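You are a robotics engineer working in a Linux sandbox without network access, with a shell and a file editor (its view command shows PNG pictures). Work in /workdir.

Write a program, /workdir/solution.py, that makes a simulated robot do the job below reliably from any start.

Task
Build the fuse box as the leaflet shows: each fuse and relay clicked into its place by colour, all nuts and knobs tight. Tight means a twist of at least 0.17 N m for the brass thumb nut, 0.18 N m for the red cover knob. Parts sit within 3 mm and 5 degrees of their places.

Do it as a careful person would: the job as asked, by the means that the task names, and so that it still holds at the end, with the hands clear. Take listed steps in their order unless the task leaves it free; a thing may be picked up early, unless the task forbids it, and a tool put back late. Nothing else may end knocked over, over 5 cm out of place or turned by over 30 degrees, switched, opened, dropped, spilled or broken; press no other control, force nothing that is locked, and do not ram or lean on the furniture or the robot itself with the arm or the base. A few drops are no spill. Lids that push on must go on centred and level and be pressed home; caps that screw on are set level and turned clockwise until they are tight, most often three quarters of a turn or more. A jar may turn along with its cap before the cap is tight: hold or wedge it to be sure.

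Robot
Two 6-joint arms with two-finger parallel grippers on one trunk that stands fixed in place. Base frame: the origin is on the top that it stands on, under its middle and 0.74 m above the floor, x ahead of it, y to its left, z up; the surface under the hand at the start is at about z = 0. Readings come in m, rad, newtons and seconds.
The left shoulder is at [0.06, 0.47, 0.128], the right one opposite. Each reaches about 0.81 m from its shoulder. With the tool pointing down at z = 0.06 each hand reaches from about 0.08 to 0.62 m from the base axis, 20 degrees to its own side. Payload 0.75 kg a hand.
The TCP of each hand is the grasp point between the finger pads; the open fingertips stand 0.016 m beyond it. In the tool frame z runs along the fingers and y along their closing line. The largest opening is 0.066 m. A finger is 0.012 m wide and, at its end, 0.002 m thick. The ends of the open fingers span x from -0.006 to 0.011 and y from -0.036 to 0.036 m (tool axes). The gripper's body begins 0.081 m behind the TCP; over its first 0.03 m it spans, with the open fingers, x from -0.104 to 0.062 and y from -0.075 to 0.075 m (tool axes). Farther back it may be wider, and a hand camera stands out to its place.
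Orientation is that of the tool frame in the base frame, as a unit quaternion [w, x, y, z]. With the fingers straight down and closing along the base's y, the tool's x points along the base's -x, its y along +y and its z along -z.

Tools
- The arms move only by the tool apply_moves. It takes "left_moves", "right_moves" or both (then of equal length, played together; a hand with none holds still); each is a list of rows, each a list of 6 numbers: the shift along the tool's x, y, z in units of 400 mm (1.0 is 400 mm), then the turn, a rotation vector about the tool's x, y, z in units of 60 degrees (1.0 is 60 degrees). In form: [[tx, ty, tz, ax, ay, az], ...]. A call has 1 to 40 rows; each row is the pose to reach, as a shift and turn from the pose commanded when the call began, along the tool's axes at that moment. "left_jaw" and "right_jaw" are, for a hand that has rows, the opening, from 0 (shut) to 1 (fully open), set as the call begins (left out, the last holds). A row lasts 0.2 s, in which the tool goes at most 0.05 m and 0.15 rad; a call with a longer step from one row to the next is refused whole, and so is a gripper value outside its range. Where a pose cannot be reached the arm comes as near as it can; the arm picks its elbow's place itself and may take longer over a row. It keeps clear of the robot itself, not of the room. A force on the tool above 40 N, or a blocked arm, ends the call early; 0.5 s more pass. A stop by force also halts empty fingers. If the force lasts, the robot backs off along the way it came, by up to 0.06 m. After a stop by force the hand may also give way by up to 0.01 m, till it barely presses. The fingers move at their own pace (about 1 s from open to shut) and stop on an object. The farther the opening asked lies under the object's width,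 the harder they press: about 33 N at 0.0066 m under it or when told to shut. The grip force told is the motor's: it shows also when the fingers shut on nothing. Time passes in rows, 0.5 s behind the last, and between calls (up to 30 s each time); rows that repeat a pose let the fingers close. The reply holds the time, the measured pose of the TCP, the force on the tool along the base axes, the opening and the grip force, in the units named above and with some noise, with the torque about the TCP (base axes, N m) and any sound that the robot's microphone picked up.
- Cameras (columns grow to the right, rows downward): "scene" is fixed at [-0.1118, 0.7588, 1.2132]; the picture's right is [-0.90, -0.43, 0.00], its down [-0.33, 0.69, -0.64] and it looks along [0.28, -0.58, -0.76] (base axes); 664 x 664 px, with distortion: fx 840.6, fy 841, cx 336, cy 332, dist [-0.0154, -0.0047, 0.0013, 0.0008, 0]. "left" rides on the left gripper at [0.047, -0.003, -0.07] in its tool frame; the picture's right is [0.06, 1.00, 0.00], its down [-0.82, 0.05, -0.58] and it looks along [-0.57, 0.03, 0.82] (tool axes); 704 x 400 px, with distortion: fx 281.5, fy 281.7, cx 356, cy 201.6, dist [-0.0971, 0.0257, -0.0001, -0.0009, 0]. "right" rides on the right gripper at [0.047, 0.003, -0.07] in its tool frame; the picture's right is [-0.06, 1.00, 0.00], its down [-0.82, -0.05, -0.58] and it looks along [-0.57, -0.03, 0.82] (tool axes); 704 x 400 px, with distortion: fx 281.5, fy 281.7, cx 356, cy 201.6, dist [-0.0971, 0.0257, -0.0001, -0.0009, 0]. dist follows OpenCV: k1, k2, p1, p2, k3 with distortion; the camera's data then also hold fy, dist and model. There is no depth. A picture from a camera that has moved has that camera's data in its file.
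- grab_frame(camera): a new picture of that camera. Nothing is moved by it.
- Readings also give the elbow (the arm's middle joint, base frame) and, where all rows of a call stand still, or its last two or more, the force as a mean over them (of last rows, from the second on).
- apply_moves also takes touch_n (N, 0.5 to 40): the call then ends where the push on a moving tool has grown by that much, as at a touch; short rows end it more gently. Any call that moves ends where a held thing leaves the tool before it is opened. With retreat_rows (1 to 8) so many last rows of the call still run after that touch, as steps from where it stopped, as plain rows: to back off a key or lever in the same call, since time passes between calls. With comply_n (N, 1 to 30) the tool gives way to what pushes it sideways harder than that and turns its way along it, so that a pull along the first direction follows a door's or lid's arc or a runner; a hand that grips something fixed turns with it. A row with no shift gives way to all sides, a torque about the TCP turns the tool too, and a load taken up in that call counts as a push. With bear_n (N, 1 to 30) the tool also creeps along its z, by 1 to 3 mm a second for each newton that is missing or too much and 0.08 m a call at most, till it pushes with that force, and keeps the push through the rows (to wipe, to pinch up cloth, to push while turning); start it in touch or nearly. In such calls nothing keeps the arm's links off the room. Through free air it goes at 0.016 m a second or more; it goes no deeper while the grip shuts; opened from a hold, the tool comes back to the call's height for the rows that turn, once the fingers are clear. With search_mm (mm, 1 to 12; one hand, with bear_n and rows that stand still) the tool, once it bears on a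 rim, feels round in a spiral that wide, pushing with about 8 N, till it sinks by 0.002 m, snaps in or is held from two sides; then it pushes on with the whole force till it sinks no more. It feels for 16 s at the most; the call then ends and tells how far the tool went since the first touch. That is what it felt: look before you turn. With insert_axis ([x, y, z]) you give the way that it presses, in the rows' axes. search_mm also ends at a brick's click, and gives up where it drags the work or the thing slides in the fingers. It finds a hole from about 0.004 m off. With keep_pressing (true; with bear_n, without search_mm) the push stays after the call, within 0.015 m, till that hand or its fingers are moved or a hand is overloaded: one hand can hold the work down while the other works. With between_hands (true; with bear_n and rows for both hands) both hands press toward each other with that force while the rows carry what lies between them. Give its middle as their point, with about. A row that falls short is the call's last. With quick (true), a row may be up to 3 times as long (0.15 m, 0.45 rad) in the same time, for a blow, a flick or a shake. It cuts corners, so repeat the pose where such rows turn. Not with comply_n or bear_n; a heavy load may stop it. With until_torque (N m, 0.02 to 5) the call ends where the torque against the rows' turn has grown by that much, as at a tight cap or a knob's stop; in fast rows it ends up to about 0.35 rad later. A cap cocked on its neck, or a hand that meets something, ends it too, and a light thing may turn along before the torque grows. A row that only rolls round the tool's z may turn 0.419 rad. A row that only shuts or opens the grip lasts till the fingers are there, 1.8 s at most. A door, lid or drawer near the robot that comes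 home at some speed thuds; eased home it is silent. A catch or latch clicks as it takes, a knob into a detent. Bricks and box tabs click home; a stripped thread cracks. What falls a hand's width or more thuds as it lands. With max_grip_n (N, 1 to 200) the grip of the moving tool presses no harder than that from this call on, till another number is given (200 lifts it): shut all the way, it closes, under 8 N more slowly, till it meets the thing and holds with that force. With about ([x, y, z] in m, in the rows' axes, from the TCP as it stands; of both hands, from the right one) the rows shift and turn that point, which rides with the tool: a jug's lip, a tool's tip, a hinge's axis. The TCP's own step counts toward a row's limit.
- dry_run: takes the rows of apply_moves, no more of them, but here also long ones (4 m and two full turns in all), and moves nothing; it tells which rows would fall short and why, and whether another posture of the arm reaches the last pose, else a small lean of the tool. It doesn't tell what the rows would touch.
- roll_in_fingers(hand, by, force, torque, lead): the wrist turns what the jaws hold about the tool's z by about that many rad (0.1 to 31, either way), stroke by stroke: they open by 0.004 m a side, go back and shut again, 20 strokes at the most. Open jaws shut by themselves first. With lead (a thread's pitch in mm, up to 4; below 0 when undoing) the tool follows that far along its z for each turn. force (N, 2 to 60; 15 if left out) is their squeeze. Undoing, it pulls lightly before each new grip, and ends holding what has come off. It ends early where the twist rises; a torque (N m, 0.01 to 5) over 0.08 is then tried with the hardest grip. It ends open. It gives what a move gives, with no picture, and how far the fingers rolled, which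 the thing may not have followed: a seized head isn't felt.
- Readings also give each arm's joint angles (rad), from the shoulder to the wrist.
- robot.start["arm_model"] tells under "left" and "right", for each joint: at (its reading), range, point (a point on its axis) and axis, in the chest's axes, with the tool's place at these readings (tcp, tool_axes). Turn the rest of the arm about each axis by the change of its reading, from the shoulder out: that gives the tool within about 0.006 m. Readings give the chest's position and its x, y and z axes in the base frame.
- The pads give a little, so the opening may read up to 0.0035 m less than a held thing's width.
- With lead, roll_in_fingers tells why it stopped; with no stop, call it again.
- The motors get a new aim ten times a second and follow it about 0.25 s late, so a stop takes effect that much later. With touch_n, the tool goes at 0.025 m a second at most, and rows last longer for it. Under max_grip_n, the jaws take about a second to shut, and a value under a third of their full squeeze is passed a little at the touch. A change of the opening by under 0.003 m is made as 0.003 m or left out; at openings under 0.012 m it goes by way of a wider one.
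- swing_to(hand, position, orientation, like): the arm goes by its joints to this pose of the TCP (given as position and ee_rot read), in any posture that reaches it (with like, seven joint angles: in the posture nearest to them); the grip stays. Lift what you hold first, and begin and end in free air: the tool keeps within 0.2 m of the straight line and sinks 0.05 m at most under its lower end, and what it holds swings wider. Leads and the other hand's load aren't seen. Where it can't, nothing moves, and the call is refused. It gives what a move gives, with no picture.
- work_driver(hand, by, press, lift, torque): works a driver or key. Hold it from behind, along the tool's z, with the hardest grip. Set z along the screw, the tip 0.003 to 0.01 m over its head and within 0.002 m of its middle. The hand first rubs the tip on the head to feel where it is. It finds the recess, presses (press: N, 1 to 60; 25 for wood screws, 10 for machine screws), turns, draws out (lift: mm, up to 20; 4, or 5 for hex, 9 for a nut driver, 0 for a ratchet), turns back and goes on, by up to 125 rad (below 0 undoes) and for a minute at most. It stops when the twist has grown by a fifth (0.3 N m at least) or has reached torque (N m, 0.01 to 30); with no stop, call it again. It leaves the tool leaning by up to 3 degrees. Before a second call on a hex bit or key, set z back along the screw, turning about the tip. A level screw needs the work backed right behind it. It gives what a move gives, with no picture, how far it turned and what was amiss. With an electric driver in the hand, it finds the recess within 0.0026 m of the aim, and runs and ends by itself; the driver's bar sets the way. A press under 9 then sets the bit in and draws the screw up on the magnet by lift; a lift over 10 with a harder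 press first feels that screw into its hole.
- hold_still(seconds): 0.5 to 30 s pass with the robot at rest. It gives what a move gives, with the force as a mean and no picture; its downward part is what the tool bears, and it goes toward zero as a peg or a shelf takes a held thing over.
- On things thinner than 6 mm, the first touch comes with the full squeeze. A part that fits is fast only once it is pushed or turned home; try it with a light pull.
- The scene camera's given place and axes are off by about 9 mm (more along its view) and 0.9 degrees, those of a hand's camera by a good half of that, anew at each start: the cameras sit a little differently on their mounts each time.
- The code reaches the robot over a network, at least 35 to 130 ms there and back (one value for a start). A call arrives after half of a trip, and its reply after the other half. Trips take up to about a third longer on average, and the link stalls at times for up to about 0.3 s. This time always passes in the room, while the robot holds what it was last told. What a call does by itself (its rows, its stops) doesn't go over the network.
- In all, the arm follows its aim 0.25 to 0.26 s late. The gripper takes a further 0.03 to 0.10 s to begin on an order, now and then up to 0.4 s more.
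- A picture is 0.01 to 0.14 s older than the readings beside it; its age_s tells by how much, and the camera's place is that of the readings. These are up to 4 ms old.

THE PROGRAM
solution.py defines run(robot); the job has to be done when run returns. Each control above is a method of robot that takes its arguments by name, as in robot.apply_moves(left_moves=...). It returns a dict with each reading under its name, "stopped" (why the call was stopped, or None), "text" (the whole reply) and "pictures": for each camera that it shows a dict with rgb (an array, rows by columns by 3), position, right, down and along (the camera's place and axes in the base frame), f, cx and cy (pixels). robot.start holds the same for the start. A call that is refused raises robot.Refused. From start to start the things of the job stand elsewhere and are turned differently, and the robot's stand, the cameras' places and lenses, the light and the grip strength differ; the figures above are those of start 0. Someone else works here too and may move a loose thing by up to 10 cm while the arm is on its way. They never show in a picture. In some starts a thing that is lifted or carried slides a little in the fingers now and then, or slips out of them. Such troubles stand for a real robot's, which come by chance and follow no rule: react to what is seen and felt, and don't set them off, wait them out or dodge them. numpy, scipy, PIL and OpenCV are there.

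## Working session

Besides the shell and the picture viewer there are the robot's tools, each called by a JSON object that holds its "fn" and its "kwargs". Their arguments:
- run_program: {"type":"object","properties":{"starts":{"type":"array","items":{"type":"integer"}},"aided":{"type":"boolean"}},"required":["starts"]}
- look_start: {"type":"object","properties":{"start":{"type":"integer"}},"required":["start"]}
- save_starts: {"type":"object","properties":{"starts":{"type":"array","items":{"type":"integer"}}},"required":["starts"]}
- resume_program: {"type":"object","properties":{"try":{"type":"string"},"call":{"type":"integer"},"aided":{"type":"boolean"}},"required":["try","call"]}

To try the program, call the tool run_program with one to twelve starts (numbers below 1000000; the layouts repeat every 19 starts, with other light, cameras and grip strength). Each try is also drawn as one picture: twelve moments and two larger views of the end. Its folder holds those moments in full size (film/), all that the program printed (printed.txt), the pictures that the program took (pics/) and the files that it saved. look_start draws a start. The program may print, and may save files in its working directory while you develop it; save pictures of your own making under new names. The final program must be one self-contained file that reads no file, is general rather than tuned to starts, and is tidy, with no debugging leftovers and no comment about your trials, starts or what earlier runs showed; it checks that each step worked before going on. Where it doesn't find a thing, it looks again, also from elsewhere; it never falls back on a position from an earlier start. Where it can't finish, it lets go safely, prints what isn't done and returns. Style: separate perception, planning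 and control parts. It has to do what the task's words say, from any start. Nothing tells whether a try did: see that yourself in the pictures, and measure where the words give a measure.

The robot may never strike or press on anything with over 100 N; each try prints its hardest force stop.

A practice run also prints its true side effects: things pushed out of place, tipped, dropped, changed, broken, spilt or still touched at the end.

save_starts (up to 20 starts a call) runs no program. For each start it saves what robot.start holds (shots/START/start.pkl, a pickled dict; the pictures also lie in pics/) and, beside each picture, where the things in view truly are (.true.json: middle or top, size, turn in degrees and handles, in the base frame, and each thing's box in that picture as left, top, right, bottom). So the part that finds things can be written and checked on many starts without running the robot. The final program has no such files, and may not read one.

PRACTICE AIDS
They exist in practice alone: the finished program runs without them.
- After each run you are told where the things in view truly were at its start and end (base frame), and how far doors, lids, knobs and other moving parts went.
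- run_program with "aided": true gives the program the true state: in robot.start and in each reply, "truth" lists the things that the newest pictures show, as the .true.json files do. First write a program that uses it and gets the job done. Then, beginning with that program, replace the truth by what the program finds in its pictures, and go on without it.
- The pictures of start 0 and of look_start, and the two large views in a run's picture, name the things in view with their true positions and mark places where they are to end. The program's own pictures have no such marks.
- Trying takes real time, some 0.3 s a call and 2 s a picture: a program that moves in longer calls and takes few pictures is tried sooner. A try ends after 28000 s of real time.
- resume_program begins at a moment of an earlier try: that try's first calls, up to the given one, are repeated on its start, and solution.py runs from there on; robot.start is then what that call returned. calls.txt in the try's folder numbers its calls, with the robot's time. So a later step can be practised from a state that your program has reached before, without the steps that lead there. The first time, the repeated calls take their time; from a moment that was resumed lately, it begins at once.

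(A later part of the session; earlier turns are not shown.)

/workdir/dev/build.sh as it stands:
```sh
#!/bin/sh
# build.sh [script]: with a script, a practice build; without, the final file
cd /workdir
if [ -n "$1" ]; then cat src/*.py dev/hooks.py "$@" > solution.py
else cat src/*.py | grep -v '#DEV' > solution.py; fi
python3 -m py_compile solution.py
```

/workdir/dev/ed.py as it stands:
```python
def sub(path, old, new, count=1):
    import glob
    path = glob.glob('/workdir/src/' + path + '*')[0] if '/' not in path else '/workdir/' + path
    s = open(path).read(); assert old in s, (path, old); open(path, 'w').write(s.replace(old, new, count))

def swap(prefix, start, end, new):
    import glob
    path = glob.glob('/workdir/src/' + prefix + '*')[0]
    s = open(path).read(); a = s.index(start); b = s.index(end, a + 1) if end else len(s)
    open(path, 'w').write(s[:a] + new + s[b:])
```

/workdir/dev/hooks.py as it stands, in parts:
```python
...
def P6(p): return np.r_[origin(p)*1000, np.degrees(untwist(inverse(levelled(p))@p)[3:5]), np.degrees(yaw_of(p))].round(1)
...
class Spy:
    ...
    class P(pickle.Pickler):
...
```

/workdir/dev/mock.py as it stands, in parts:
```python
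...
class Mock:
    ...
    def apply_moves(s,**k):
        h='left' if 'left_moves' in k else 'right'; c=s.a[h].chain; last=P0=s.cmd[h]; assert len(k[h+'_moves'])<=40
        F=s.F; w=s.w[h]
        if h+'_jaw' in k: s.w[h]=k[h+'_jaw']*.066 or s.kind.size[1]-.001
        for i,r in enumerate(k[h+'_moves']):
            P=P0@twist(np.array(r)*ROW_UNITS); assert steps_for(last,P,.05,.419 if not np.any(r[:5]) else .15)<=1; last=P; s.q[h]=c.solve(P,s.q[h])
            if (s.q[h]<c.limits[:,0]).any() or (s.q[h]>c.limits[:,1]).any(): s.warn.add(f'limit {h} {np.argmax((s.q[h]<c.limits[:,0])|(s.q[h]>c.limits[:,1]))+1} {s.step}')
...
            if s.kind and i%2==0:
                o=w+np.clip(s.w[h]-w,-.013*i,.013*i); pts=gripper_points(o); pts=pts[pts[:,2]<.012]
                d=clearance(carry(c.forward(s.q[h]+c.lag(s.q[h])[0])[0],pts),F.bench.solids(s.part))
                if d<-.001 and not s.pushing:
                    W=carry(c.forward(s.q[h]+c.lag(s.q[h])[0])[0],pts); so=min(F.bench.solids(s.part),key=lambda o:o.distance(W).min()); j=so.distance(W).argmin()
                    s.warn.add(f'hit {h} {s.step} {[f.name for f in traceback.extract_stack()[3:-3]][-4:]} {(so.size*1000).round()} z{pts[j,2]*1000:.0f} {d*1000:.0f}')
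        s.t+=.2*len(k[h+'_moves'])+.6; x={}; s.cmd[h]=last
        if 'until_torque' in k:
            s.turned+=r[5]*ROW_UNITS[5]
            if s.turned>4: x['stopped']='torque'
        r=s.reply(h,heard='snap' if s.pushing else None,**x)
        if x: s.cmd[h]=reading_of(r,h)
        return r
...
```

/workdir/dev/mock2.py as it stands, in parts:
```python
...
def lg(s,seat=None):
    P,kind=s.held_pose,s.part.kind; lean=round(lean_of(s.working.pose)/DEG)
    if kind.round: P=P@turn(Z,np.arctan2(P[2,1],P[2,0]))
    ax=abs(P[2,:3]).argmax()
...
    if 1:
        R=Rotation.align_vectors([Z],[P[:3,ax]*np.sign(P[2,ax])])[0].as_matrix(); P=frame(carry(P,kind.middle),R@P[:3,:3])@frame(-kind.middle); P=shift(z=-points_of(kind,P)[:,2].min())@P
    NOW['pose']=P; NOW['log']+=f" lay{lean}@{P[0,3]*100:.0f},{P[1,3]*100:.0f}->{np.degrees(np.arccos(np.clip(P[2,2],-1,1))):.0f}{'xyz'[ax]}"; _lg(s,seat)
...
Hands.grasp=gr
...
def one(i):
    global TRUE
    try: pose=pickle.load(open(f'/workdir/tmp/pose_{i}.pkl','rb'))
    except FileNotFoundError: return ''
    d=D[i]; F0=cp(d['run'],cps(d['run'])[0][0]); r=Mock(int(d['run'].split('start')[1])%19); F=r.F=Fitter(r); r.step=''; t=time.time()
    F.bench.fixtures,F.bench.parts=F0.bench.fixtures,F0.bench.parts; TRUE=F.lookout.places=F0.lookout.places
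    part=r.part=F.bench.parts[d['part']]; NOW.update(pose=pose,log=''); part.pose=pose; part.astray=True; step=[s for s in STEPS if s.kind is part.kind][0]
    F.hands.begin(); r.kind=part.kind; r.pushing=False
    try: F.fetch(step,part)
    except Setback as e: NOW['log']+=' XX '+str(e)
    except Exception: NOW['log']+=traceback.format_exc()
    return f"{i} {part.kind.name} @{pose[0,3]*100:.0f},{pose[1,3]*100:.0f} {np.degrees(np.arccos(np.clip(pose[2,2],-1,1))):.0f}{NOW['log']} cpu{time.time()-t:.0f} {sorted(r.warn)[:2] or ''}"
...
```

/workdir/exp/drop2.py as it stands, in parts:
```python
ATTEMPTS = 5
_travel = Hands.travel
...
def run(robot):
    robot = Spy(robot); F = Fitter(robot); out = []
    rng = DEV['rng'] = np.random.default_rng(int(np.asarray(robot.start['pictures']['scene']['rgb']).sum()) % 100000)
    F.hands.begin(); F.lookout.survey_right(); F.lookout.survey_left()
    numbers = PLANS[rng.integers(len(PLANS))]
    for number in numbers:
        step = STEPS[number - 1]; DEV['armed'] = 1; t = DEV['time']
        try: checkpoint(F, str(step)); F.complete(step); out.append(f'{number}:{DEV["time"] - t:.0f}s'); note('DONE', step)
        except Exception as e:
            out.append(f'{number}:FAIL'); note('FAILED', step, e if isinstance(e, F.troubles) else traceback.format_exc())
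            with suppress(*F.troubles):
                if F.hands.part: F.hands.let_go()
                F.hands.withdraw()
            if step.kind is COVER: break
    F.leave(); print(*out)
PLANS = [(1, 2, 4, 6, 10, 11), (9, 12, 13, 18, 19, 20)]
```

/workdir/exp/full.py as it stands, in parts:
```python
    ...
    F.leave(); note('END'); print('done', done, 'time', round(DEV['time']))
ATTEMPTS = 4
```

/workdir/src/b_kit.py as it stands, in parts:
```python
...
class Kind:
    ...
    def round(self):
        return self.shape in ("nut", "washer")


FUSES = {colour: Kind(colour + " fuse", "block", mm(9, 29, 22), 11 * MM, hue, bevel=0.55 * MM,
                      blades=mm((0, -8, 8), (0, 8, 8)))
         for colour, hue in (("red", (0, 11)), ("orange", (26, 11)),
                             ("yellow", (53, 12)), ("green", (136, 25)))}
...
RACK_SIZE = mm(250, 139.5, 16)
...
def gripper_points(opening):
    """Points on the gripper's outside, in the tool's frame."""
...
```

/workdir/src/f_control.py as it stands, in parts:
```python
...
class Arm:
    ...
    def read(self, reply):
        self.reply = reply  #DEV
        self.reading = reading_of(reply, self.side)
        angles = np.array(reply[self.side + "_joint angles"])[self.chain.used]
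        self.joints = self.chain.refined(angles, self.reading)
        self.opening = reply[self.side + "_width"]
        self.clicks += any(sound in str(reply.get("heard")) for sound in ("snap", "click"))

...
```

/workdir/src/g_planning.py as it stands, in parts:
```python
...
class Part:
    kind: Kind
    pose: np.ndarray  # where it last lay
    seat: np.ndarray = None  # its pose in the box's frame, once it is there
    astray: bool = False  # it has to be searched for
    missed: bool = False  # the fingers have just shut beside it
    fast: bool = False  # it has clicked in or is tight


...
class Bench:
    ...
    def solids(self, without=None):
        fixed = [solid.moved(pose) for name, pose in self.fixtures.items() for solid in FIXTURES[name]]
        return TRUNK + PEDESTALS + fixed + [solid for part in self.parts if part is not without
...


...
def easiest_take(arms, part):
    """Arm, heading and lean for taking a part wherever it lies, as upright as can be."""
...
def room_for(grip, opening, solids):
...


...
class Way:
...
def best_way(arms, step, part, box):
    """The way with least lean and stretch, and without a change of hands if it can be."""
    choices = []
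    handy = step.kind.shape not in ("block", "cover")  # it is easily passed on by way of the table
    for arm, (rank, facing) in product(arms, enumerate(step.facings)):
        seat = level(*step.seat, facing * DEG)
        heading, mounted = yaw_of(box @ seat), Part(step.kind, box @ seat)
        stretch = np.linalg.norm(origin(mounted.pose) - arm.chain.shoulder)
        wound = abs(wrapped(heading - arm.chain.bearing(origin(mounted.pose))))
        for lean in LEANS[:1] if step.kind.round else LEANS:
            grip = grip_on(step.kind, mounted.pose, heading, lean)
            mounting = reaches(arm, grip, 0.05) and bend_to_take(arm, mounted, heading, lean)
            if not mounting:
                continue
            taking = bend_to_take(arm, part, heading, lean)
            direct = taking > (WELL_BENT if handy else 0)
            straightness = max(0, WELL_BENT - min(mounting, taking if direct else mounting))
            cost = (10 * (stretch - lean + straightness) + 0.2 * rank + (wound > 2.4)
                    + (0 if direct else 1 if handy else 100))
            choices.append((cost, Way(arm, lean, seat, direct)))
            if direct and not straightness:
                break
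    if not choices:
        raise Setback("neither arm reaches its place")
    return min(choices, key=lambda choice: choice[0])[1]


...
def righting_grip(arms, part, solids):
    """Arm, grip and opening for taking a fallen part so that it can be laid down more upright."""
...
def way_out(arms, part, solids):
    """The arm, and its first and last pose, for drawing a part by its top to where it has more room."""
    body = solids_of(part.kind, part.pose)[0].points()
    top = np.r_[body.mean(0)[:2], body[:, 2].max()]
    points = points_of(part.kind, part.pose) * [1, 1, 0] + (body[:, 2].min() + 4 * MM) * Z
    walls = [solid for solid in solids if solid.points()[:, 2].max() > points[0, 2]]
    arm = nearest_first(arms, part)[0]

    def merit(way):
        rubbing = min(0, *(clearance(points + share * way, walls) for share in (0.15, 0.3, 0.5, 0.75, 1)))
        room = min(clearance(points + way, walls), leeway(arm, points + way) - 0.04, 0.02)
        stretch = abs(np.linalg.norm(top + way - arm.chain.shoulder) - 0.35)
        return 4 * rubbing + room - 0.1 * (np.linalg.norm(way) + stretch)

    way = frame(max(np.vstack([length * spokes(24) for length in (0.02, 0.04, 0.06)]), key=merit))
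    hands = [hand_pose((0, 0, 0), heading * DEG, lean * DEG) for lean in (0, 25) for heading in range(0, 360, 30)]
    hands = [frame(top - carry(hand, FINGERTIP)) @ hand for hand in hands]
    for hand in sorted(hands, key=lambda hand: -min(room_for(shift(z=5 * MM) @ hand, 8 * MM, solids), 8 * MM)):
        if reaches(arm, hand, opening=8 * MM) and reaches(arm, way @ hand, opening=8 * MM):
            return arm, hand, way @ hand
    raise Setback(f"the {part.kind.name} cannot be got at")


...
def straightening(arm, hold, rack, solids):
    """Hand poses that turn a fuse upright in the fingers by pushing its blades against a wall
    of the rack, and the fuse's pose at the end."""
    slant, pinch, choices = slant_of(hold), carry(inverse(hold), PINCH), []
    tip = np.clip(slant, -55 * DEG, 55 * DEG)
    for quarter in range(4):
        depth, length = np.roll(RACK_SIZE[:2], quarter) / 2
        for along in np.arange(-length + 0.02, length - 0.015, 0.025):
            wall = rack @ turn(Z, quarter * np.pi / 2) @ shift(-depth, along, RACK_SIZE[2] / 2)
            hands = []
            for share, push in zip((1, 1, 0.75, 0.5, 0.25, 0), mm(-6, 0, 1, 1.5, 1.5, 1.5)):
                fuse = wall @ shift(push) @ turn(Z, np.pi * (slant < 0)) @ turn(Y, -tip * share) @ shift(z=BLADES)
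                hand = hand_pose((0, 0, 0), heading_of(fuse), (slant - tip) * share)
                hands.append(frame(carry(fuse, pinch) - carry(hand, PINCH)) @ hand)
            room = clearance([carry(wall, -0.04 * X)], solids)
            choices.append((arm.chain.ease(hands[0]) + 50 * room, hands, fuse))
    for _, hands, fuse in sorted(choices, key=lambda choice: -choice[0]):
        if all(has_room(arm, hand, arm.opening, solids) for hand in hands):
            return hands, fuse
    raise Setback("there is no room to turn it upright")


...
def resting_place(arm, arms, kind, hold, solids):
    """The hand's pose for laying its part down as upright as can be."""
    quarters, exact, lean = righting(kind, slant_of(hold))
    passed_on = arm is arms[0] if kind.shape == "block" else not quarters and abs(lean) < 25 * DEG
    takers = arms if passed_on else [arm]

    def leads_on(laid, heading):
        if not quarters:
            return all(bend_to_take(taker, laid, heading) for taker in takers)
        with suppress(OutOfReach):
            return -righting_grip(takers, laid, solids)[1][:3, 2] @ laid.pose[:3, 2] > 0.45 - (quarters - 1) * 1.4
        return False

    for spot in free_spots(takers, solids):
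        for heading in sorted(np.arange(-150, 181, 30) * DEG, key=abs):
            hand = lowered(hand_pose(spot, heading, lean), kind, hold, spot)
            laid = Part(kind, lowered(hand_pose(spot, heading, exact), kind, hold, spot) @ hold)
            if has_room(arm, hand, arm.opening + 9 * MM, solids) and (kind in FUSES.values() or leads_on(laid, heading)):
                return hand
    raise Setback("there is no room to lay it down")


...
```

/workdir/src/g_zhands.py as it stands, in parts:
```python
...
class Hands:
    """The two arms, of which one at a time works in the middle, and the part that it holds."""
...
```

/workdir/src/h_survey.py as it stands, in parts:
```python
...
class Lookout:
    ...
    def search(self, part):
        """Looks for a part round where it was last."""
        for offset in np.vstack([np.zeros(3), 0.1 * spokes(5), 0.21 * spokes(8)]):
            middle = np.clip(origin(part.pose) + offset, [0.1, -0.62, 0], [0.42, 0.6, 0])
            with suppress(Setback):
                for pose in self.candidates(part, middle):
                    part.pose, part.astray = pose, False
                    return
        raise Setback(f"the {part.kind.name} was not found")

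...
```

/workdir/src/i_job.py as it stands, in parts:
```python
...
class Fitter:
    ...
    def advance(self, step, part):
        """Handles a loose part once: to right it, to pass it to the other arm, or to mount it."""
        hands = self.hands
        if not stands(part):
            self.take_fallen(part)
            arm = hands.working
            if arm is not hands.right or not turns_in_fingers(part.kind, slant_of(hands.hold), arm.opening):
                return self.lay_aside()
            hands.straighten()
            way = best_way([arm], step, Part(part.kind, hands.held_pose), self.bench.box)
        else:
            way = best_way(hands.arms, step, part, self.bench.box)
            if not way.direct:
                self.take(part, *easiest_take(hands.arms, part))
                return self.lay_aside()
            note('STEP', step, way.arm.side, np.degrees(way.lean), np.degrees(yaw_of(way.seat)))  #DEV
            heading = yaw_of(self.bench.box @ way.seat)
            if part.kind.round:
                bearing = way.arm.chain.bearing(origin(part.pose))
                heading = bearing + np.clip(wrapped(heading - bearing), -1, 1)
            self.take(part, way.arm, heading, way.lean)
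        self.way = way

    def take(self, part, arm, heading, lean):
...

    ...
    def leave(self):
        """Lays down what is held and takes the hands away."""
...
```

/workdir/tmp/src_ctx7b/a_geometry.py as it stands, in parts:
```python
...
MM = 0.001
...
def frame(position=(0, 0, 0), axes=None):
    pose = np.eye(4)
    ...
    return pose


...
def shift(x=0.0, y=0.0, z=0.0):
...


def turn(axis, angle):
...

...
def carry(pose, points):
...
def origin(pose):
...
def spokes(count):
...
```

```bash
cd /workdir/dev; sed -i "s/'stopped':None,\*\*k/'stopped':None,'text':'',**k/" mock.py
python3 - <<'E'
s=open('mock.py').read()
s=s.replace("""            if s.kind and i%2==0:""","""            if s.q[h][4]<.2: s.warn.add(f'wrist {h} {s.step}')
            if np.linalg.norm(carry(P,gripper_points(w+np.clip(s.w[h]-w,-.013*i,.013*i)))-c.shoulder*[1,1,0],axis=1).min()<.128: s.warn.add(f'foot {h} {s.step} {[f.name for f in traceback.extract_stack()[3:-3]][-4:]}')
            if s.kind and i%2==0:""")
open('mock.py','w').write(s)
s=open('mock2.py').read()
s=s.replace("def one(i):","""_do=Hands.draw_out
def do(s,part):
    _,a,b=way_out(s.arms,part,s.bench.solids(part)); w=origin(b)-origin(a); NOW['log']+=f' draw{(w[:2]*1000).round()}'; _do(s,part); NOW['pose']=frame(w)@part.pose
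Hands.draw_out=do
_st=Hands.straighten
def st(s): _st(s); NOW['log']+=f' piv@{(origin(s.held_pose)[:2]*100).round()} {P6(s.hold)[[0,2]]}'
Hands.straighten=st
def one(i):""").replace("if not(kind in FUSES.values() and P[2,2]>.9):","if kind in FUSES.values() and P[2,2]>.7: P=P@turn(Y,1.57); ax=0\n    if 1:")
open('mock2.py','w').write(s)
E
export OMP_NUM_THREADS=1; (python3 mock.py 1 | cut -c1-900) & (python3 mock.py 15 | cut -c1-900); wait; timeout 400 python3 mock2.py 2>&1 | cut -c1-260
```

```text
15 r r r r r r r r r r r r r r r r r l32 r r t 112 [66 70 96 33 33 35 95 97] 1145 calls 536 pics 98 cpu 28 ["hit right part 10 (red fuse) ['withdraw', 'mv', 'move'] [248. 116.  30.] z10 -3", "hit right part 11 (yellow fuse) ['withdraw', 'mv', 'move'] [248. 116.  30.] z10 -1", "hit right part 6 (grey relay) ['withdraw', 'mv', 'move'] [248. 116.  30.] z10 -1"]
part 20 (red knob): it does not come to lie well
1 r r r r r r r r r r r r r r r r r r28 l t 112 [112, 173, 242, 312, 408, 512, 545, 578, 611, 644, 676, 709, 742, 775, 808, 842, 876, 909, 939, 1008] 1165 calls 553 pics 98 cpu 32 []
0 washer @33,-2 0 | r0 cpu1 
1 washer @26,-2 89 | l30 lay-34@40,39->0z | l0 lay1@30,0->0z | r0 cpu6 
2 brass nut @33,21 26 | l0 lay-15@30,0->0z | r0 cpu4 
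3 main fuse @38,-3 177 | r-30 lay35@41,-55->90x | r-30 lay36@40,-55->0z | r0 cpu6 ["hit right  ['grasp', 'dip', 'lower', 'nudge'] [46. 68. 34.] z-60 -2"]
4 grey relay @26,-36 91 | r10(room-1) lay12@41,-56->90x | r-40 lay50@40,-55->0z | r0 cpu5 ["hit right  ['advance', 'take_fallen', 'gr', 'grasp'] [ 9. 29. 22.] z10 -2", "hit right  ['dip', 'settle', 'mv', 'move'] [ 9. 29. 22.] z10 -1"]
5 blue relay @27,-17 90 | r40 lay-49@40,-55->0z | r0 cpu3 
6 white relay @20,-28 177 | r-20 lay43@41,-56->90x | r-40 lay50@40,-55->0z | r0 cpu5 ["hit right  ['grasp', 'dip', 'lower', 'nudge'] [248. 116.  30.] z-8 -1"]
7 orange fuse @23,-16 90 | r0 piv@[ 31. -58.] [ 2.68 28.14] cpu2 
8 yellow fuse @10,-23 90 | r30 piv@[ 33. -35.] [ 0.95 31.18] cpu2 
9 washer @24,-7 0 | r0(room-5) draw[58. 16.] | r0 cpu3 ["hit right  ['dip', 'settle', 'mv', 'move'] [248. 116.  30.] z10 -1", "hit right  ['do', 'draw_out', 'mv', 'move'] [248. 116.  30.] z10 -2"]
10 brass nut @22,6 0 | r0 cpu2 
11 red knob @33,12 163 | l-30 lay33@41,39->90x | l-30 lay35@40,39->0z | l0 cpu9 
12 washer @35,8 26 | l0 lay-15@13,0->0z | r0 cpu4 ["hit left  ['grasp', 'dip', 'lower', 'nudge'] [260.  84.   6.] z10 -2"]
13 brass nut @36,-6 179 | l-40 lay41@41,39->90x | l-30 lay35@40,39->0z | l0 lay1@13,0->0z | r0 cpu10 
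14 grey relay @30,-29 90 | r40 lay-50@34,-26->0z | r0 cpu3 
15 blue relay @29,-28 90 | r0 lay1@33,-26->90y | r-40 lay49@40,-39->0z | r-4 cpu5 
20 washer @26,4 0 | r0 cpu2 
21 brass nut @20,17 90 | l30 lay-34@28,20->0z | l0 lay1@25,4->0z | r0 cpu5 
22 red knob @38,29 0 | l0 cpu2 
23 washer @27,1 0 | r0 cpu2 ["hit right  ['advance', 'take', 'gr', 'grasp'] [46. 68. 34.] z-34 -5", "hit right  ['gr', 'grasp', 'mv', 'move'] [46. 68. 34.] z-34 -2"]
24 brass nut @22,-3 179 | l40 lay-39@27,20->90x | l30 lay-35@28,20->0z | l0 lay1@25,4->0z | r0 cpu9 
25 main fuse @37,1 90 | l20 lay-45@28,20->0z | l0 lay1@25,4->0z | r0 cpu5 
26 grey relay @24,-25 90 | r30(room-4) draw[58. 16.] | r0 lay0@41,-38->90x | r40 lay-50@40,-39->0z | r0 cpu8 
27 blue relay @35,-18 178 | r-30 lay33@41,-56->90x | r-40 lay50@40,-55->0z | r0 cpu8 
28 white relay @29,-16 89 | r20 lay15@41,-56->90y | r-40 lay50@40,-55->0z | r0 cpu7 
29 red fuse @28,-11 90 | r-40 lay50@40,-55->90x | r-10 piv@[ 31. -27.] [ 4.31 27.88] cpu5 ["hit right  ['grasp', 'dip', 'lower', 'nudge'] [248. 116.  30.] z-60 -2"]
30 orange fuse @19,-15 92 | r0 piv@[ 24. -27.] [ 3.21 28.13] cpu2 

32 green fuse @16,-33 90 | r0 lay1@40,-38->90y | r0 lay0@40,-38->90y | r0 lay0@40,-38->90y | r0 lay0@40,-38->90y | r0 lay0@40,-38->90y | r0 lay0@40,-38->90y XX it does not come to lie well cpu9 
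33 washer @27,-2 23 | r0(room-4) draw[52. 30.] | l0 lay-15@14,0->0z | r0 cpu8 ["hit right  ['do', 'draw_out', 'mv', 'move'] [46. 68. 34.] z10 -2"]
34 brass nut @24,3 0 | r0 cpu2 
35 red knob @25,-9 178 | r-30 lay48@39,-61->90x | r-30 lay36@38,-61->0z | r0 lay1@14,-0->0z | l0 cpu11 
36 washer @29,2 0 | r0 cpu2 ["hit right  ['advance', 'take', 'gr', 'grasp'] [248. 116.  30.] z10 -14", "hit right  ['gr', 'grasp', 'mv', 'move'] [248. 116.  30.] z10 -13"]
37 brass nut @48,21 179 | l-40 lay40@10,12->90x | l-30 lay35@11,12->0z | l0 lay1@14,0->0z | r0 cpu10 
38 grey relay @21,-22 90 | r0 lay0@37,-61->90x | r40 lay-49@38,-61->0z | r0 cpu5 
39 blue relay @24,-14 90 | r0 lay-1@37,-61->90x | r40 lay-49@38,-61->0z | r0 cpu5 
40 white relay @31,-20 179 | r-20 lay45@38,-62->90x | r-40 lay50@38,-61->0z | r0 cpu8 
41 red fuse @26,-11 103 | r20 piv@[ 19. -26.] [ 1.94 31.13] cpu2 
42 orange fuse @24,-11 102 | r-10(room-1) XX there is no room to turn it upright cpu2 ["hit right  ['dip', 'settle', 'mv', 'move'] [248. 116.  30.] z10 -1", "hit right  ['dip', 'settle', 'mv', 'move'] [248. 116.  30.] z10 -2"]
43 green fuse @26,-20 90 | r-40(room-9) draw[-19.  -5.] | r0(room-5) draw[20.  0.] | r20(room-4) draw[-20.   0.] | r0(room-5) draw[20.  0.] | r20(room-4) draw[-20.   0.] | r0(room-5) draw[20.  0.] XX it does not come to lie well cpu15 
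44 brass nut @16,10 180 | l30 lay-49@9,12->90x | l30 lay-35@10,12->0z | l0 lay1@12,-6->0z | r0 cpu10 
45 red knob @33,16 90 | l-20 lay45@10,12->0z | l0 cpu6 
46 brass nut @21,0 0 | r0 cpu2 
47 main fuse @36,8 90 | l-20 lay45@10,15->0z | l0 lay1@12,-6->0z | r0 cpu5 
48 grey relay @26,-11 89 | r-40(room-0) lay49@40,-55->0z | r0 cpu6 ["hit right  ['dip', 'settle', 'mv', 'move'] [ 8.  8. 55.] z10 -2", "hit right  ['grasp', 'dip', 'lower', 'nudge'] [ 8.  8. 55.] z2 -1"]
49 blue relay @25,-16 90 | r-40 lay50@40,-55->0z | r0 cpu3 
50 white relay @34,-27 111 | r-10 lay10@41,-56->90x | r-40 lay50@40,-55->0z | r0 cpu8 
51 red fuse @21,-11 89 | r10 lay10@40,-40->90y | r0 lay0@41,-40->90y | r-40 lay50@40,-55->90x | r-10 piv@[ 19. -25.] [ 4.31 27.88] cpu7 
52 orange fuse @28,-23 91 | r10(room-8) draw[-17.  10.] | r-10 piv@[ 19. -25.] [ 4.13 31.79] cpu4 
53 yellow fuse @11,-21 91 | r30 piv@[ 33. -25.] [ 1.2  27.64] cpu2 
54 green fuse @9,-32 90 draw[16. 58.] | r30 piv@[ 33. -25.] [ 0.94 27.8 ] cpu5 
55 brass nut @33,1 180 | r-30 lay50@39,-61->90x | r-30 lay36@38,-61->0z | r0 cpu9 ["hit right  ['grasp', 'dip', 'lower', 'nudge'] [248. 116.  30.] z10 -2"]
56 red knob @32,22 180 | l-40 lay40@11,11->90x | l-30 lay36@11,12->0z | l0 cpu8 ["hit left  ['grasp', 'dip', 'lower', 'nudge'] [260.  84.   6.] z2 -2"]
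57 main fuse @34,9 0 | l0(room-9) draw[-14.  14.] | l0(room-3) draw[-20.   0.] | l0(room-2) lay0@17,0->0z | r0 cpu9 ["hit left  ['advance', 'take', 'gr', 'grasp'] [248. 116.  30.] z-8 -3", "hit left  ['dip', 'settle', 'mv', 'move'] [ 6.  6. 79.] z-34 -1"]
58 grey relay @26,-19 91 | r30(room-4) draw[-17. -10.] | r20 lay15@39,-60->90x | r-40 lay50@38,-61->0z | r-4 cpu9 
59 blue relay @27,-27 90 | r-40(room-2) lay50@38,-61->0z | r0 cpu3 ["hit right  ['advance', 'take_fallen', 'gr', 'grasp'] [ 9. 29. 22.] z2 -2", "hit right  ['dip', 'settle', 'mv', 'move'] [ 9. 29. 22.] z2 -3"]
60 white relay @28,-19 70 | r30 lay-39@38,-61->0z | r0 cpu3 
61 orange fuse @11,-25 90 | r30 piv@[ 34. -25.] [ 0.94 27.79] cpu2 Traceback (most recent call last):
  File "/workdir/dev/mock.py", line 66, in <module>
    r.kind=st.kind; r.turned=0; r.step=str(st); r.part=F.bench.loose(st.kind)[0]; F.complete(st); ts.append(round(r.t)); ways.append(F.way.arm.side[0]+(str(round(-F.way.lean/DEG)) if F.way.lean else ''))
                                                                                  ~~~~~~~~~~^^^^
  File "/workdir/src/i_job.py", line 32, in complete
    raise Setback(f"gave up on {step}")
Setback: gave up on part 20 (red knob)
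```

```bash
cd /workdir/dev; cat > p10.py <<'E'
from ed import *
sub('g_p', '''    fast: bool''', '''    passed: bool = False  # one arm has laid it down for the other
    fast: bool''')
sub('g_p', '''handy = step.kind.shape not in ("block", "cover")  # it is easily passed on by way of the table''',
 '''handy = step.kind.shape not in ("block", "cover") and not part.passed  # worth passing on''')
sub('i_', '''                self.take(part, *easiest_take(hands.arms, part))
''', '''                self.take(part, *easiest_take(hands.arms, part))
                part.passed = True
''')
sub('h_', 'part.pose, part.astray = pose, False', 'part.pose, part.astray, part.passed = pose, False, False')
sub('g_p', '(kind in FUSES.values() or leads_on(laid, heading))', 'leads_on(laid, heading)')
sub('g_p', 'shift(-depth, along, RACK_SIZE[2] / 2)', 'shift(-depth, along, 7 * MM)')
sub('g_p', '''    way = frame(max(np.vstack([length * spokes(24) for length in (0.02, 0.04, 0.06)]), key=merit))
''', '''    def frees(way):
        with suppress(OutOfReach):
            return room_for(*righting_grip([arm], Part(part.kind, frame(way) @ part.pose), solids)[1:], solids) > MM
        return False

    ways = sorted(np.vstack([length * spokes(24) for length in (0.02, 0.04, 0.07)]), key=merit, reverse=True)
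    way = frame(next(filter(frees, ways[:20]), ways[0]))
''')
E
python3 p10.py; export OMP_NUM_THREADS=1; (python3 mock.py 1 | cut -c1-900) &  python3 mock2.py 32 43 57 2>&1 | cut -c1-260; wait
cd ..; python3 - <<'E'
s=open('exp/drop2.py').read()
s=s.replace("ATTEMPTS = 5","ATTEMPTS = 4\nimport builtins\nprint = lambda *a, **k: builtins.print(*a, **k) if k else None").replace("F.leave(); print(*out)","F.leave(); builtins.print(*out)")
s=s.replace("PLANS = [(1, 2, 4, 6, 10, 11), (9, 12, 13, 18, 19, 20)]","PLANS = [(10, 11, 6, 1, 2, 4), (12, 13, 9, 18, 19)]")
open('exp/drop2.py','w').write(s)
E
dev/build.sh exp/drop2.py
```

```text
32 green fuse @16,-33 90 | r0 lay1@41,-38->90y | r40 lay-50@40,-55->90x | r20 piv@[ 31. -27.] [ 1.29 28.26] cpu11 
43 green fuse @26,-20 90 | r-40(room-9) draw[70.  0.] | r-30 piv@[ 34. -25.] [ 5.27 27.8 ] cpu8 
57 main fuse @34,9 0 | l0(room-9) draw[-14.  14.] | l0(room-3) draw[-20.   0.] | l0(room-2) lay0@17,0->0z | r0 cpu11 ["hit left  ['advance', 'take', 'gr', 'grasp'] [248. 116.  30.] z-8 -3", "hit left  ['dip', 'settle', 'mv', 'move'] [ 6.  6. 79.] z-34 -1"]
1 r r r r r r r r r r r r r r r r r r28 l r t 112 [61 69 96 33 33 30 69 92] 1107 calls 523 pics 97 cpu 35 []
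```

{"fn": "run_program", "kwargs": {"starts": [90,91,92,93,94,95,96,97], "aided": true}}

```text
start 90: the program ran to its end; ended at 2467 s after 913 calls; force stops 0; side effects: none; picture: runs/021_start90/film.png
truly, at the start (base frame, m): fuse box body middle [0.247, -0.135, 0.039], turned -75.0 degrees; main fuse middle [0.38, 0.069, 0.014], turned -97.0 degrees; flat washer middle [0.358, 0.115, 0.016], turned -90.0 degrees; flat washer middle [0.402, 0.115, 0.016], turned -90.0 degrees; clear cover middle [0.174, 0.167, 0.026], turned -102.0 degrees; red blade fuse middle [0.225, -0.492, 0.022], turned -90.0 degrees; yellow blade fuse middle [0.225, -0.352, 0.022], turned -90.0 degrees; green blade fuse middle [0.225, -0.548, 0.022], turned -90.0 degrees; orange blade fuse middle [0.225, -0.408, 0.022], turned -90.0 degrees; yellow blade fuse middle [0.225, -0.436, 0.022], turned -90.0 degrees; red blade fuse middle [0.225, -0.38, 0.022], turned -90.0 degrees; orange blade fuse middle [0.225, -0.52, 0.022], turned -90.0 degrees; green blade fuse middle [0.225, -0.464, 0.022], turned -90.0 degrees; grey power relay middle [0.295, -0.479, 0.024], turned -90.0 degrees; blue power relay middle [0.295, -0.363, 0.024], turned -90.0 degrees; blue power relay middle [0.295, -0.537, 0.024], turned -90.0 degrees
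truly, at the end (base frame, m): fuse box body middle [0.247, -0.135, 0.039], turned -75.0 degrees; main fuse middle [0.233, -0.212, 0.041], turned 105.0 degrees; flat washer middle [0.209, -0.219, 0.04], turned -32.0 degrees; flat washer middle [0.402, 0.115, 0.016], turned -90.0 degrees; clear cover middle [0.171, 0.168, 0.026], turned -103.0 degrees; red blade fuse middle [0.225, -0.492, 0.022], turned -90.0 degrees; yellow blade fuse middle [0.175, -0.091, 0.03], turned 105.0 degrees; green blade fuse middle [0.225, -0.548, 0.022], turned -90.0 degrees; orange blade fuse middle [0.225, -0.408, 0.022], turned -90.0 degrees; yellow blade fuse middle [0.225, -0.436, 0.022], turned -90.0 degrees; red blade fuse middle [0.058, -0.347, 0.005], turned 96.0 degrees; orange blade fuse middle [0.225, -0.52, 0.022], turned -90.0 degrees; green blade fuse middle [0.225, -0.464, 0.022], turned -90.0 degrees; grey power relay middle [0.22, -0.068, 0.032], turned -75.0 degrees; blue power relay middle [0.295, -0.363, 0.024], turned -90.0 degrees; blue power relay middle [0.295, -0.537, 0.024], turned -90.0 degrees
10:FAIL 11:136s 6:227s 1:133s 2:170s 4:FAIL

start 91: the program ran to its end; ended at 2360 s after 761 calls; force stops 0; side effects: none; picture: runs/021_start91/film.png
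truly, at the start (base frame, m): fuse box body middle [0.317, -0.143, 0.039], turned -115.0 degrees; main fuse middle [0.385, 0.067, 0.014], turned -82.0 degrees; flat washer middle [0.358, 0.115, 0.016], turned -90.0 degrees; flat washer middle [0.402, 0.115, 0.016], turned -90.0 degrees; clear cover middle [0.23, 0.197, 0.026], turned -75.0 degrees; red blade fuse middle [0.225, -0.492, 0.022], turned -90.0 degrees; yellow blade fuse middle [0.225, -0.352, 0.022], turned -90.0 degrees; green blade fuse middle [0.225, -0.548, 0.022], turned -90.0 degrees; orange blade fuse middle [0.225, -0.408, 0.022], turned -90.0 degrees; yellow blade fuse middle [0.225, -0.436, 0.022], turned -90.0 degrees; red blade fuse middle [0.225, -0.38, 0.022], turned -90.0 degrees; orange blade fuse middle [0.225, -0.52, 0.022], turned -90.0 degrees; green blade fuse middle [0.225, -0.464, 0.022], turned -90.0 degrees; grey power relay middle [0.295, -0.479, 0.024], turned -90.0 degrees; blue power relay middle [0.295, -0.363, 0.024], turned -90.0 degrees; blue power relay middle [0.295, -0.537, 0.024], turned -90.0 degrees
truly, at the end (base frame, m): fuse box body middle [0.313, -0.146, 0.039], turned -116.0 degrees; main fuse middle [0.252, -0.194, 0.041], turned 64.0 degrees; flat washer middle [0.229, -0.183, 0.04], turned 42.0 degrees; flat washer middle [0.402, 0.115, 0.016], turned -90.0 degrees; clear cover middle [0.228, 0.197, 0.026], turned -76.0 degrees; red blade fuse middle [0.225, -0.492, 0.022], turned -90.0 degrees; yellow blade fuse middle [0.288, -0.065, 0.031], turned 64.0 degrees; green blade fuse middle [0.225, -0.548, 0.022], turned -90.0 degrees; orange blade fuse middle [0.225, -0.408, 0.022], turned -90.0 degrees; yellow blade fuse middle [0.225, -0.436,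 0.022], turned -90.0 degrees; orange blade fuse middle [0.225, -0.52, 0.022], turned -90.0 degrees; green blade fuse middle [0.225, -0.464, 0.022], turned -90.0 degrees; grey power relay middle [0.462, -0.34, 0.011], turned -8.0 degrees; blue power relay middle [0.295, -0.363, 0.024], turned -90.0 degrees; blue power relay middle [0.295, -0.537, 0.024], turned -90.0 degrees; white power relay middle [0.295, -0.421, 0.024], turned -90.0 degrees
10:FAIL 11:258s 6:FAIL 1:160s 2:141s 4:284s

start 92: the program ran to its end; ended at 1447 s after 581 calls; force stops 0; side effects: none; picture: runs/021_start92/film.png
truly, at the start (base frame, m): fuse box body middle [0.311, -0.124, 0.039], turned -83.0 degrees; main fuse middle [0.377, 0.073, 0.014], turned -87.0 degrees; flat washer middle [0.35, 0.13, 0.007], turned -84.0 degrees; flat washer middle [0.408, 0.13, 0.007], turned -95.0 degrees; clear cover middle [0.172, 0.186, 0.026], turned -107.0 degrees; red blade fuse middle [0.225, -0.492, 0.022], turned -90.0 degrees; yellow blade fuse middle [0.225, -0.352, 0.022], turned -90.0 degrees; green blade fuse middle [0.225, -0.548, 0.022], turned -90.0 degrees; orange blade fuse middle [0.225, -0.408, 0.022], turned -90.0 degrees; yellow blade fuse middle [0.225, -0.436, 0.022], turned -90.0 degrees; red blade fuse middle [0.225, -0.38, 0.022], turned -90.0 degrees; orange blade fuse middle [0.225, -0.52, 0.022], turned -90.0 degrees; green blade fuse middle [0.225, -0.464, 0.022], turned -90.0 degrees; grey power relay middle [0.295, -0.479, 0.024], turned -90.0 degrees; blue power relay middle [0.295, -0.363, 0.024], turned -90.0 degrees; blue power relay middle [0.295, -0.537, 0.024], turned -90.0 degrees
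truly, at the end (base frame, m): fuse box body middle [0.309, -0.118, 0.039], turned -84.0 degrees; main fuse middle [0.377, 0.073, 0.014], turned -87.0 degrees; flat washer middle [0.35, 0.13, 0.007], turned -84.0 degrees; flat washer middle [0.408, 0.13, 0.007], turned -95.0 degrees; clear cover middle [0.276, -0.121, 0.056], turned -83.0 degrees; red blade fuse middle [0.225, -0.492, 0.022], turned -90.0 degrees; yellow blade fuse middle [0.225, -0.352, 0.022], turned -90.0 degrees; green blade fuse middle [0.225, -0.548, 0.022], turned -90.0 degrees; orange blade fuse middle [0.248, -0.093, 0.03], turned 96.0 degrees; yellow blade fuse middle [0.225, -0.436, 0.022], turned -90.0 degrees; red blade fuse middle [0.225, -0.38, 0.022], turned -90.0 degrees; orange blade fuse middle [0.225, -0.52, 0.022], turned -90.0 degrees; green blade fuse middle [0.246, -0.078, 0.03], turned 96.0 degrees; grey power relay middle [0.296, -0.479, 0.024], turned -93.0 degrees; blue power relay middle [0.295, -0.363, 0.024], turned -90.0 degrees; blue power relay middle [0.295, -0.537, 0.024], turned -90.0 degrees
12:320s 13:178s 9:273s 18:106s 19:422s

start 93: the program ran to its end; ended at 4853 s after 1503 calls; force stops 0; side effects: none; picture: runs/021_start93/film.png
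truly, at the start (base frame, m): fuse box body middle [0.297, -0.072, 0.039], turned -84.0 degrees; main fuse middle [0.38, 0.166, 0.014], turned -88.0 degrees; flat washer middle [0.358, 0.231, 0.007], turned -76.0 degrees; flat washer middle [0.402, 0.215, 0.016], turned -90.0 degrees; clear cover middle [0.234, 0.246, 0.026], turned -87.0 degrees; red blade fuse middle [0.225, -0.392, 0.022], turned -90.0 degrees; yellow blade fuse middle [0.225, -0.252, 0.022], turned -90.0 degrees; green blade fuse middle [0.225, -0.448, 0.022], turned -90.0 degrees; orange blade fuse middle [0.225, -0.308, 0.022], turned -90.0 degrees; yellow blade fuse middle [0.225, -0.336, 0.022], turned -90.0 degrees; red blade fuse middle [0.225, -0.28, 0.022], turned -90.0 degrees; orange blade fuse middle [0.225, -0.42, 0.022], turned -90.0 degrees; green blade fuse middle [0.225, -0.364, 0.022], turned -90.0 degrees; grey power relay middle [0.295, -0.379, 0.024], turned -90.0 degrees; blue power relay middle [0.295, -0.263, 0.024], turned -90.0 degrees; blue power relay middle [0.295, -0.437, 0.024], turned -90.0 degrees
truly, at the end (base frame, m): 
10:258s 11:269s 6:FAIL 1:1285s 2:174s 4:430s

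start 94: the program ran to its end; ended at 1351 s after 600 calls; force stops 0; side effects: none; picture: runs/021_start94/film.png
truly, at the start (base frame, m): fuse box body middle [0.314, -0.179, 0.039], turned -105.0 degrees; main fuse middle [0.38, 0.06, 0.014], turned -87.0 degrees; flat washer middle [0.352, 0.098, 0.007], turned -82.0 degrees; flat washer middle [0.402, 0.115, 0.016], turned -90.0 degrees; clear cover middle [0.178, 0.168, 0.026], turned -61.0 degrees; red blade fuse middle [0.225, -0.492, 0.022], turned -90.0 degrees; yellow blade fuse middle [0.225, -0.352, 0.022], turned -90.0 degrees; green blade fuse middle [0.225, -0.548, 0.022], turned -90.0 degrees; orange blade fuse middle [0.225, -0.408, 0.022], turned -90.0 degrees; yellow blade fuse middle [0.225, -0.436, 0.022], turned -90.0 degrees; red blade fuse middle [0.225, -0.38, 0.022], turned -90.0 degrees; orange blade fuse middle [0.225, -0.52, 0.022], turned -90.0 degrees; green blade fuse middle [0.225, -0.464, 0.022], turned -90.0 degrees; grey power relay middle [0.295, -0.479, 0.024], turned -90.0 degrees; blue power relay middle [0.295, -0.363, 0.024], turned -90.0 degrees; blue power relay middle [0.295, -0.537, 0.024], turned -90.0 degrees
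truly, at the end (base frame, m): fuse box body middle [0.312, -0.179, 0.039], turned -104.0 degrees; main fuse middle [0.38, 0.06, 0.014], turned -87.0 degrees; flat washer middle [0.352, 0.098, 0.007], turned -82.0 degrees; flat washer middle [0.402, 0.115, 0.016], turned -90.0 degrees; clear cover middle [0.279, -0.172, 0.056], turned -104.0 degrees; red blade fuse middle [0.225, -0.492, 0.022], turned -90.0 degrees; yellow blade fuse middle [0.225, -0.352, 0.022], turned -90.0 degrees; green blade fuse middle [0.225, -0.548, 0.022], turned -90.0 degrees; orange blade fuse middle [0.264, -0.135, 0.03], turned 76.0 degrees; yellow blade fuse middle [0.225, -0.436, 0.022], turned -90.0 degrees; red blade fuse middle [0.225, -0.38, 0.022], turned -90.0 degrees; orange blade fuse middle [0.225, -0.52, 0.022], turned -90.0 degrees; green blade fuse middle [0.266, -0.12, 0.03], turned 76.0 degrees; grey power relay middle [0.295, -0.479, 0.024], turned -90.0 degrees; blue power relay middle [0.295, -0.363, 0.024], turned -90.0 degrees; blue power relay middle [0.295, -0.537, 0.024], turned -90.0 degrees
12:340s 13:148s 9:248s 18:187s 19:282s

start 95: the program ran to its end; ended at 1088 s after 447 calls; force stops 0; side effects: none; picture: runs/021_start95/film.png
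truly, at the start (base frame, m): fuse box body middle [0.268, -0.143, 0.039], turned -63.0 degrees; main fuse middle [0.38, 0.068, 0.014], turned -89.0 degrees; flat washer middle [0.358, 0.115, 0.016], turned -90.0 degrees; flat washer middle [0.402, 0.115, 0.016], turned -90.0 degrees; clear cover middle [0.181, 0.175, 0.026], turned -88.0 degrees; red blade fuse middle [0.225, -0.492, 0.022], turned -90.0 degrees; yellow blade fuse middle [0.225, -0.352, 0.022], turned -90.0 degrees; green blade fuse middle [0.225, -0.548, 0.022], turned -90.0 degrees; orange blade fuse middle [0.225, -0.408, 0.022], turned -90.0 degrees; yellow blade fuse middle [0.225, -0.436, 0.022], turned -90.0 degrees; red blade fuse middle [0.225, -0.38, 0.022], turned -90.0 degrees; orange blade fuse middle [0.225, -0.52, 0.022], turned -90.0 degrees; green blade fuse middle [0.225, -0.464, 0.022], turned -90.0 degrees; grey power relay middle [0.295, -0.479, 0.024], turned -90.0 degrees; blue power relay middle [0.295, -0.363, 0.024], turned -90.0 degrees; blue power relay middle [0.295, -0.537, 0.024], turned -90.0 degrees
truly, at the end (base frame, m): fuse box body middle [0.265, -0.144, 0.039], turned -62.0 degrees; main fuse middle [0.38, 0.068, 0.014], turned -89.0 degrees; flat washer middle [0.358, 0.115, 0.016], turned -90.0 degrees; flat washer middle [0.402, 0.115, 0.016], turned -90.0 degrees; clear cover middle [0.236, -0.159, 0.056], turned -62.0 degrees; red blade fuse middle [0.225, -0.492, 0.022], turned -90.0 degrees; yellow blade fuse middle [0.225, -0.352, 0.022], turned -90.0 degrees; green blade fuse middle [0.225, -0.548, 0.022], turned -90.0 degrees; orange blade fuse middle [0.199, -0.143, 0.031], turned 118.0 degrees; yellow blade fuse middle [0.225, -0.436,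 0.022], turned -90.0 degrees; red blade fuse middle [0.225, -0.38, 0.022], turned -90.0 degrees; orange blade fuse middle [0.225, -0.52, 0.022], turned -90.0 degrees; green blade fuse middle [0.192, -0.13, 0.03], turned -62.0 degrees; grey power relay middle [0.295, -0.479, 0.024], turned -90.0 degrees; blue power relay middle [0.295, -0.363, 0.024], turned -90.0 degrees; blue power relay middle [0.295, -0.537, 0.024], turned -90.0 degrees
12:277s 13:152s 9:145s 18:89s 19:276s

start 96: the program ran to its end; ended at 1233 s after 491 calls; force stops 0; side effects: none; picture: runs/021_start96/film.png
truly, at the start (base frame, m): fuse box body middle [0.247, -0.114, 0.039], turned -93.0 degrees; main fuse middle [0.375, 0.067, 0.014], turned -90.0 degrees; flat washer middle [0.368, 0.134, 0.007], turned -88.0 degrees; flat washer middle [0.404, 0.127, 0.012], turned -87.0 degrees; clear cover middle [0.151, 0.178, 0.026], turned -103.0 degrees; red blade fuse middle [0.225, -0.492, 0.022], turned -90.0 degrees; yellow blade fuse middle [0.225, -0.352, 0.022], turned -90.0 degrees; green blade fuse middle [0.225, -0.548, 0.022], turned -90.0 degrees; orange blade fuse middle [0.225, -0.408, 0.022], turned -90.0 degrees; yellow blade fuse middle [0.225, -0.436, 0.022], turned -90.0 degrees; red blade fuse middle [0.225, -0.38, 0.022], turned -90.0 degrees; orange blade fuse middle [0.225, -0.52, 0.022], turned -90.0 degrees; green blade fuse middle [0.225, -0.464, 0.022], turned -90.0 degrees; grey power relay middle [0.295, -0.479, 0.024], turned -90.0 degrees; blue power relay middle [0.295, -0.363, 0.024], turned -90.0 degrees; blue power relay middle [0.295, -0.537, 0.024], turned -90.0 degrees
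truly, at the end (base frame, m): fuse box body middle [0.247, -0.112, 0.039], turned -94.0 degrees; main fuse middle [0.375, 0.067, 0.014], turned -90.0 degrees; flat washer middle [0.368, 0.134, 0.007], turned -88.0 degrees; flat washer middle [0.404, 0.127, 0.012], turned -87.0 degrees; clear cover middle [0.213, -0.11, 0.056], turned -94.0 degrees; red blade fuse middle [0.225, -0.492, 0.022], turned -90.0 degrees; yellow blade fuse middle [0.225, -0.352, 0.022], turned -90.0 degrees; green blade fuse middle [0.225, -0.548, 0.022], turned -90.0 degrees; orange blade fuse middle [0.022, -0.319, 0.005], turned -90.0 degrees; yellow blade fuse middle [0.225, -0.436, 0.022], turned -90.0 degrees; red blade fuse middle [0.225, -0.38, 0.022], turned -90.0 degrees; orange blade fuse middle [0.225, -0.52, 0.022], turned -90.0 degrees; green blade fuse middle [0.192, -0.061, 0.03], turned 86.0 degrees; grey power relay middle [0.295, -0.479, 0.024], turned -90.0 degrees; blue power relay middle [0.295, -0.363, 0.024], turned -90.0 degrees; blue power relay middle [0.295, -0.537, 0.024], turned -90.0 degrees
12:180s 13:FAIL 9:247s 18:95s 19:242s

start 97: the program ran to its end; ended at 1671 s after 636 calls; force stops 0; side effects: none; picture: runs/021_start97/film.png
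truly, at the start (base frame, m): fuse box body middle [0.182, -0.123, 0.039], turned -77.0 degrees; main fuse middle [0.384, 0.112, 0.014], turned -80.0 degrees; flat washer middle [0.356, 0.153, 0.012], turned -78.0 degrees; flat washer middle [0.404, 0.184, 0.007], turned -92.0 degrees; clear cover middle [0.127, 0.221, 0.026], turned -73.0 degrees; red blade fuse middle [0.225, -0.442, 0.022], turned -90.0 degrees; yellow blade fuse middle [0.225, -0.302, 0.022], turned -90.0 degrees; green blade fuse middle [0.225, -0.498, 0.022], turned -90.0 degrees; orange blade fuse middle [0.225, -0.358, 0.022], turned -90.0 degrees; yellow blade fuse middle [0.225, -0.386, 0.022], turned -90.0 degrees; red blade fuse middle [0.225, -0.33, 0.022], turned -90.0 degrees; orange blade fuse middle [0.225, -0.47, 0.022], turned -90.0 degrees; green blade fuse middle [0.225, -0.414, 0.022], turned -90.0 degrees; grey power relay middle [0.295, -0.429, 0.024], turned -90.0 degrees; blue power relay middle [0.295, -0.313, 0.024], turned -90.0 degrees; blue power relay middle [0.295, -0.487, 0.024], turned -90.0 degrees
truly, at the end (base frame, m): fuse box body middle [0.185, -0.119, 0.039], turned -79.0 degrees; main fuse middle [0.384, 0.112, 0.014], turned -80.0 degrees; flat washer middle [0.356, 0.153, 0.012], turned -78.0 degrees; flat washer middle [0.404, 0.184, 0.007], turned -92.0 degrees; clear cover middle [0.152, -0.126, 0.056], turned -79.0 degrees; red blade fuse middle [0.225, -0.442, 0.022], turned -90.0 degrees; yellow blade fuse middle [0.225, -0.302, 0.022], turned -90.0 degrees; green blade fuse middle [0.225, -0.498, 0.022], turned -90.0 degrees; orange blade fuse middle [0.121, -0.099, 0.03], turned 101.0 degrees; yellow blade fuse middle [0.225, -0.387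, 0.022], turned -90.0 degrees; red blade fuse middle [0.225, -0.33, 0.022], turned -90.0 degrees; orange blade fuse middle [0.225, -0.47, 0.022], turned -90.0 degrees; green blade fuse middle [0.118, -0.085, 0.03], turned 101.0 degrees; grey power relay middle [0.295, -0.429, 0.024], turned -90.0 degrees; blue power relay middle [0.295, -0.313, 0.024], turned -90.0 degrees; blue power relay middle [0.295, -0.487, 0.024], turned -90.0 degrees
12:256s 13:221s 9:655s 18:102s 19:288s
```

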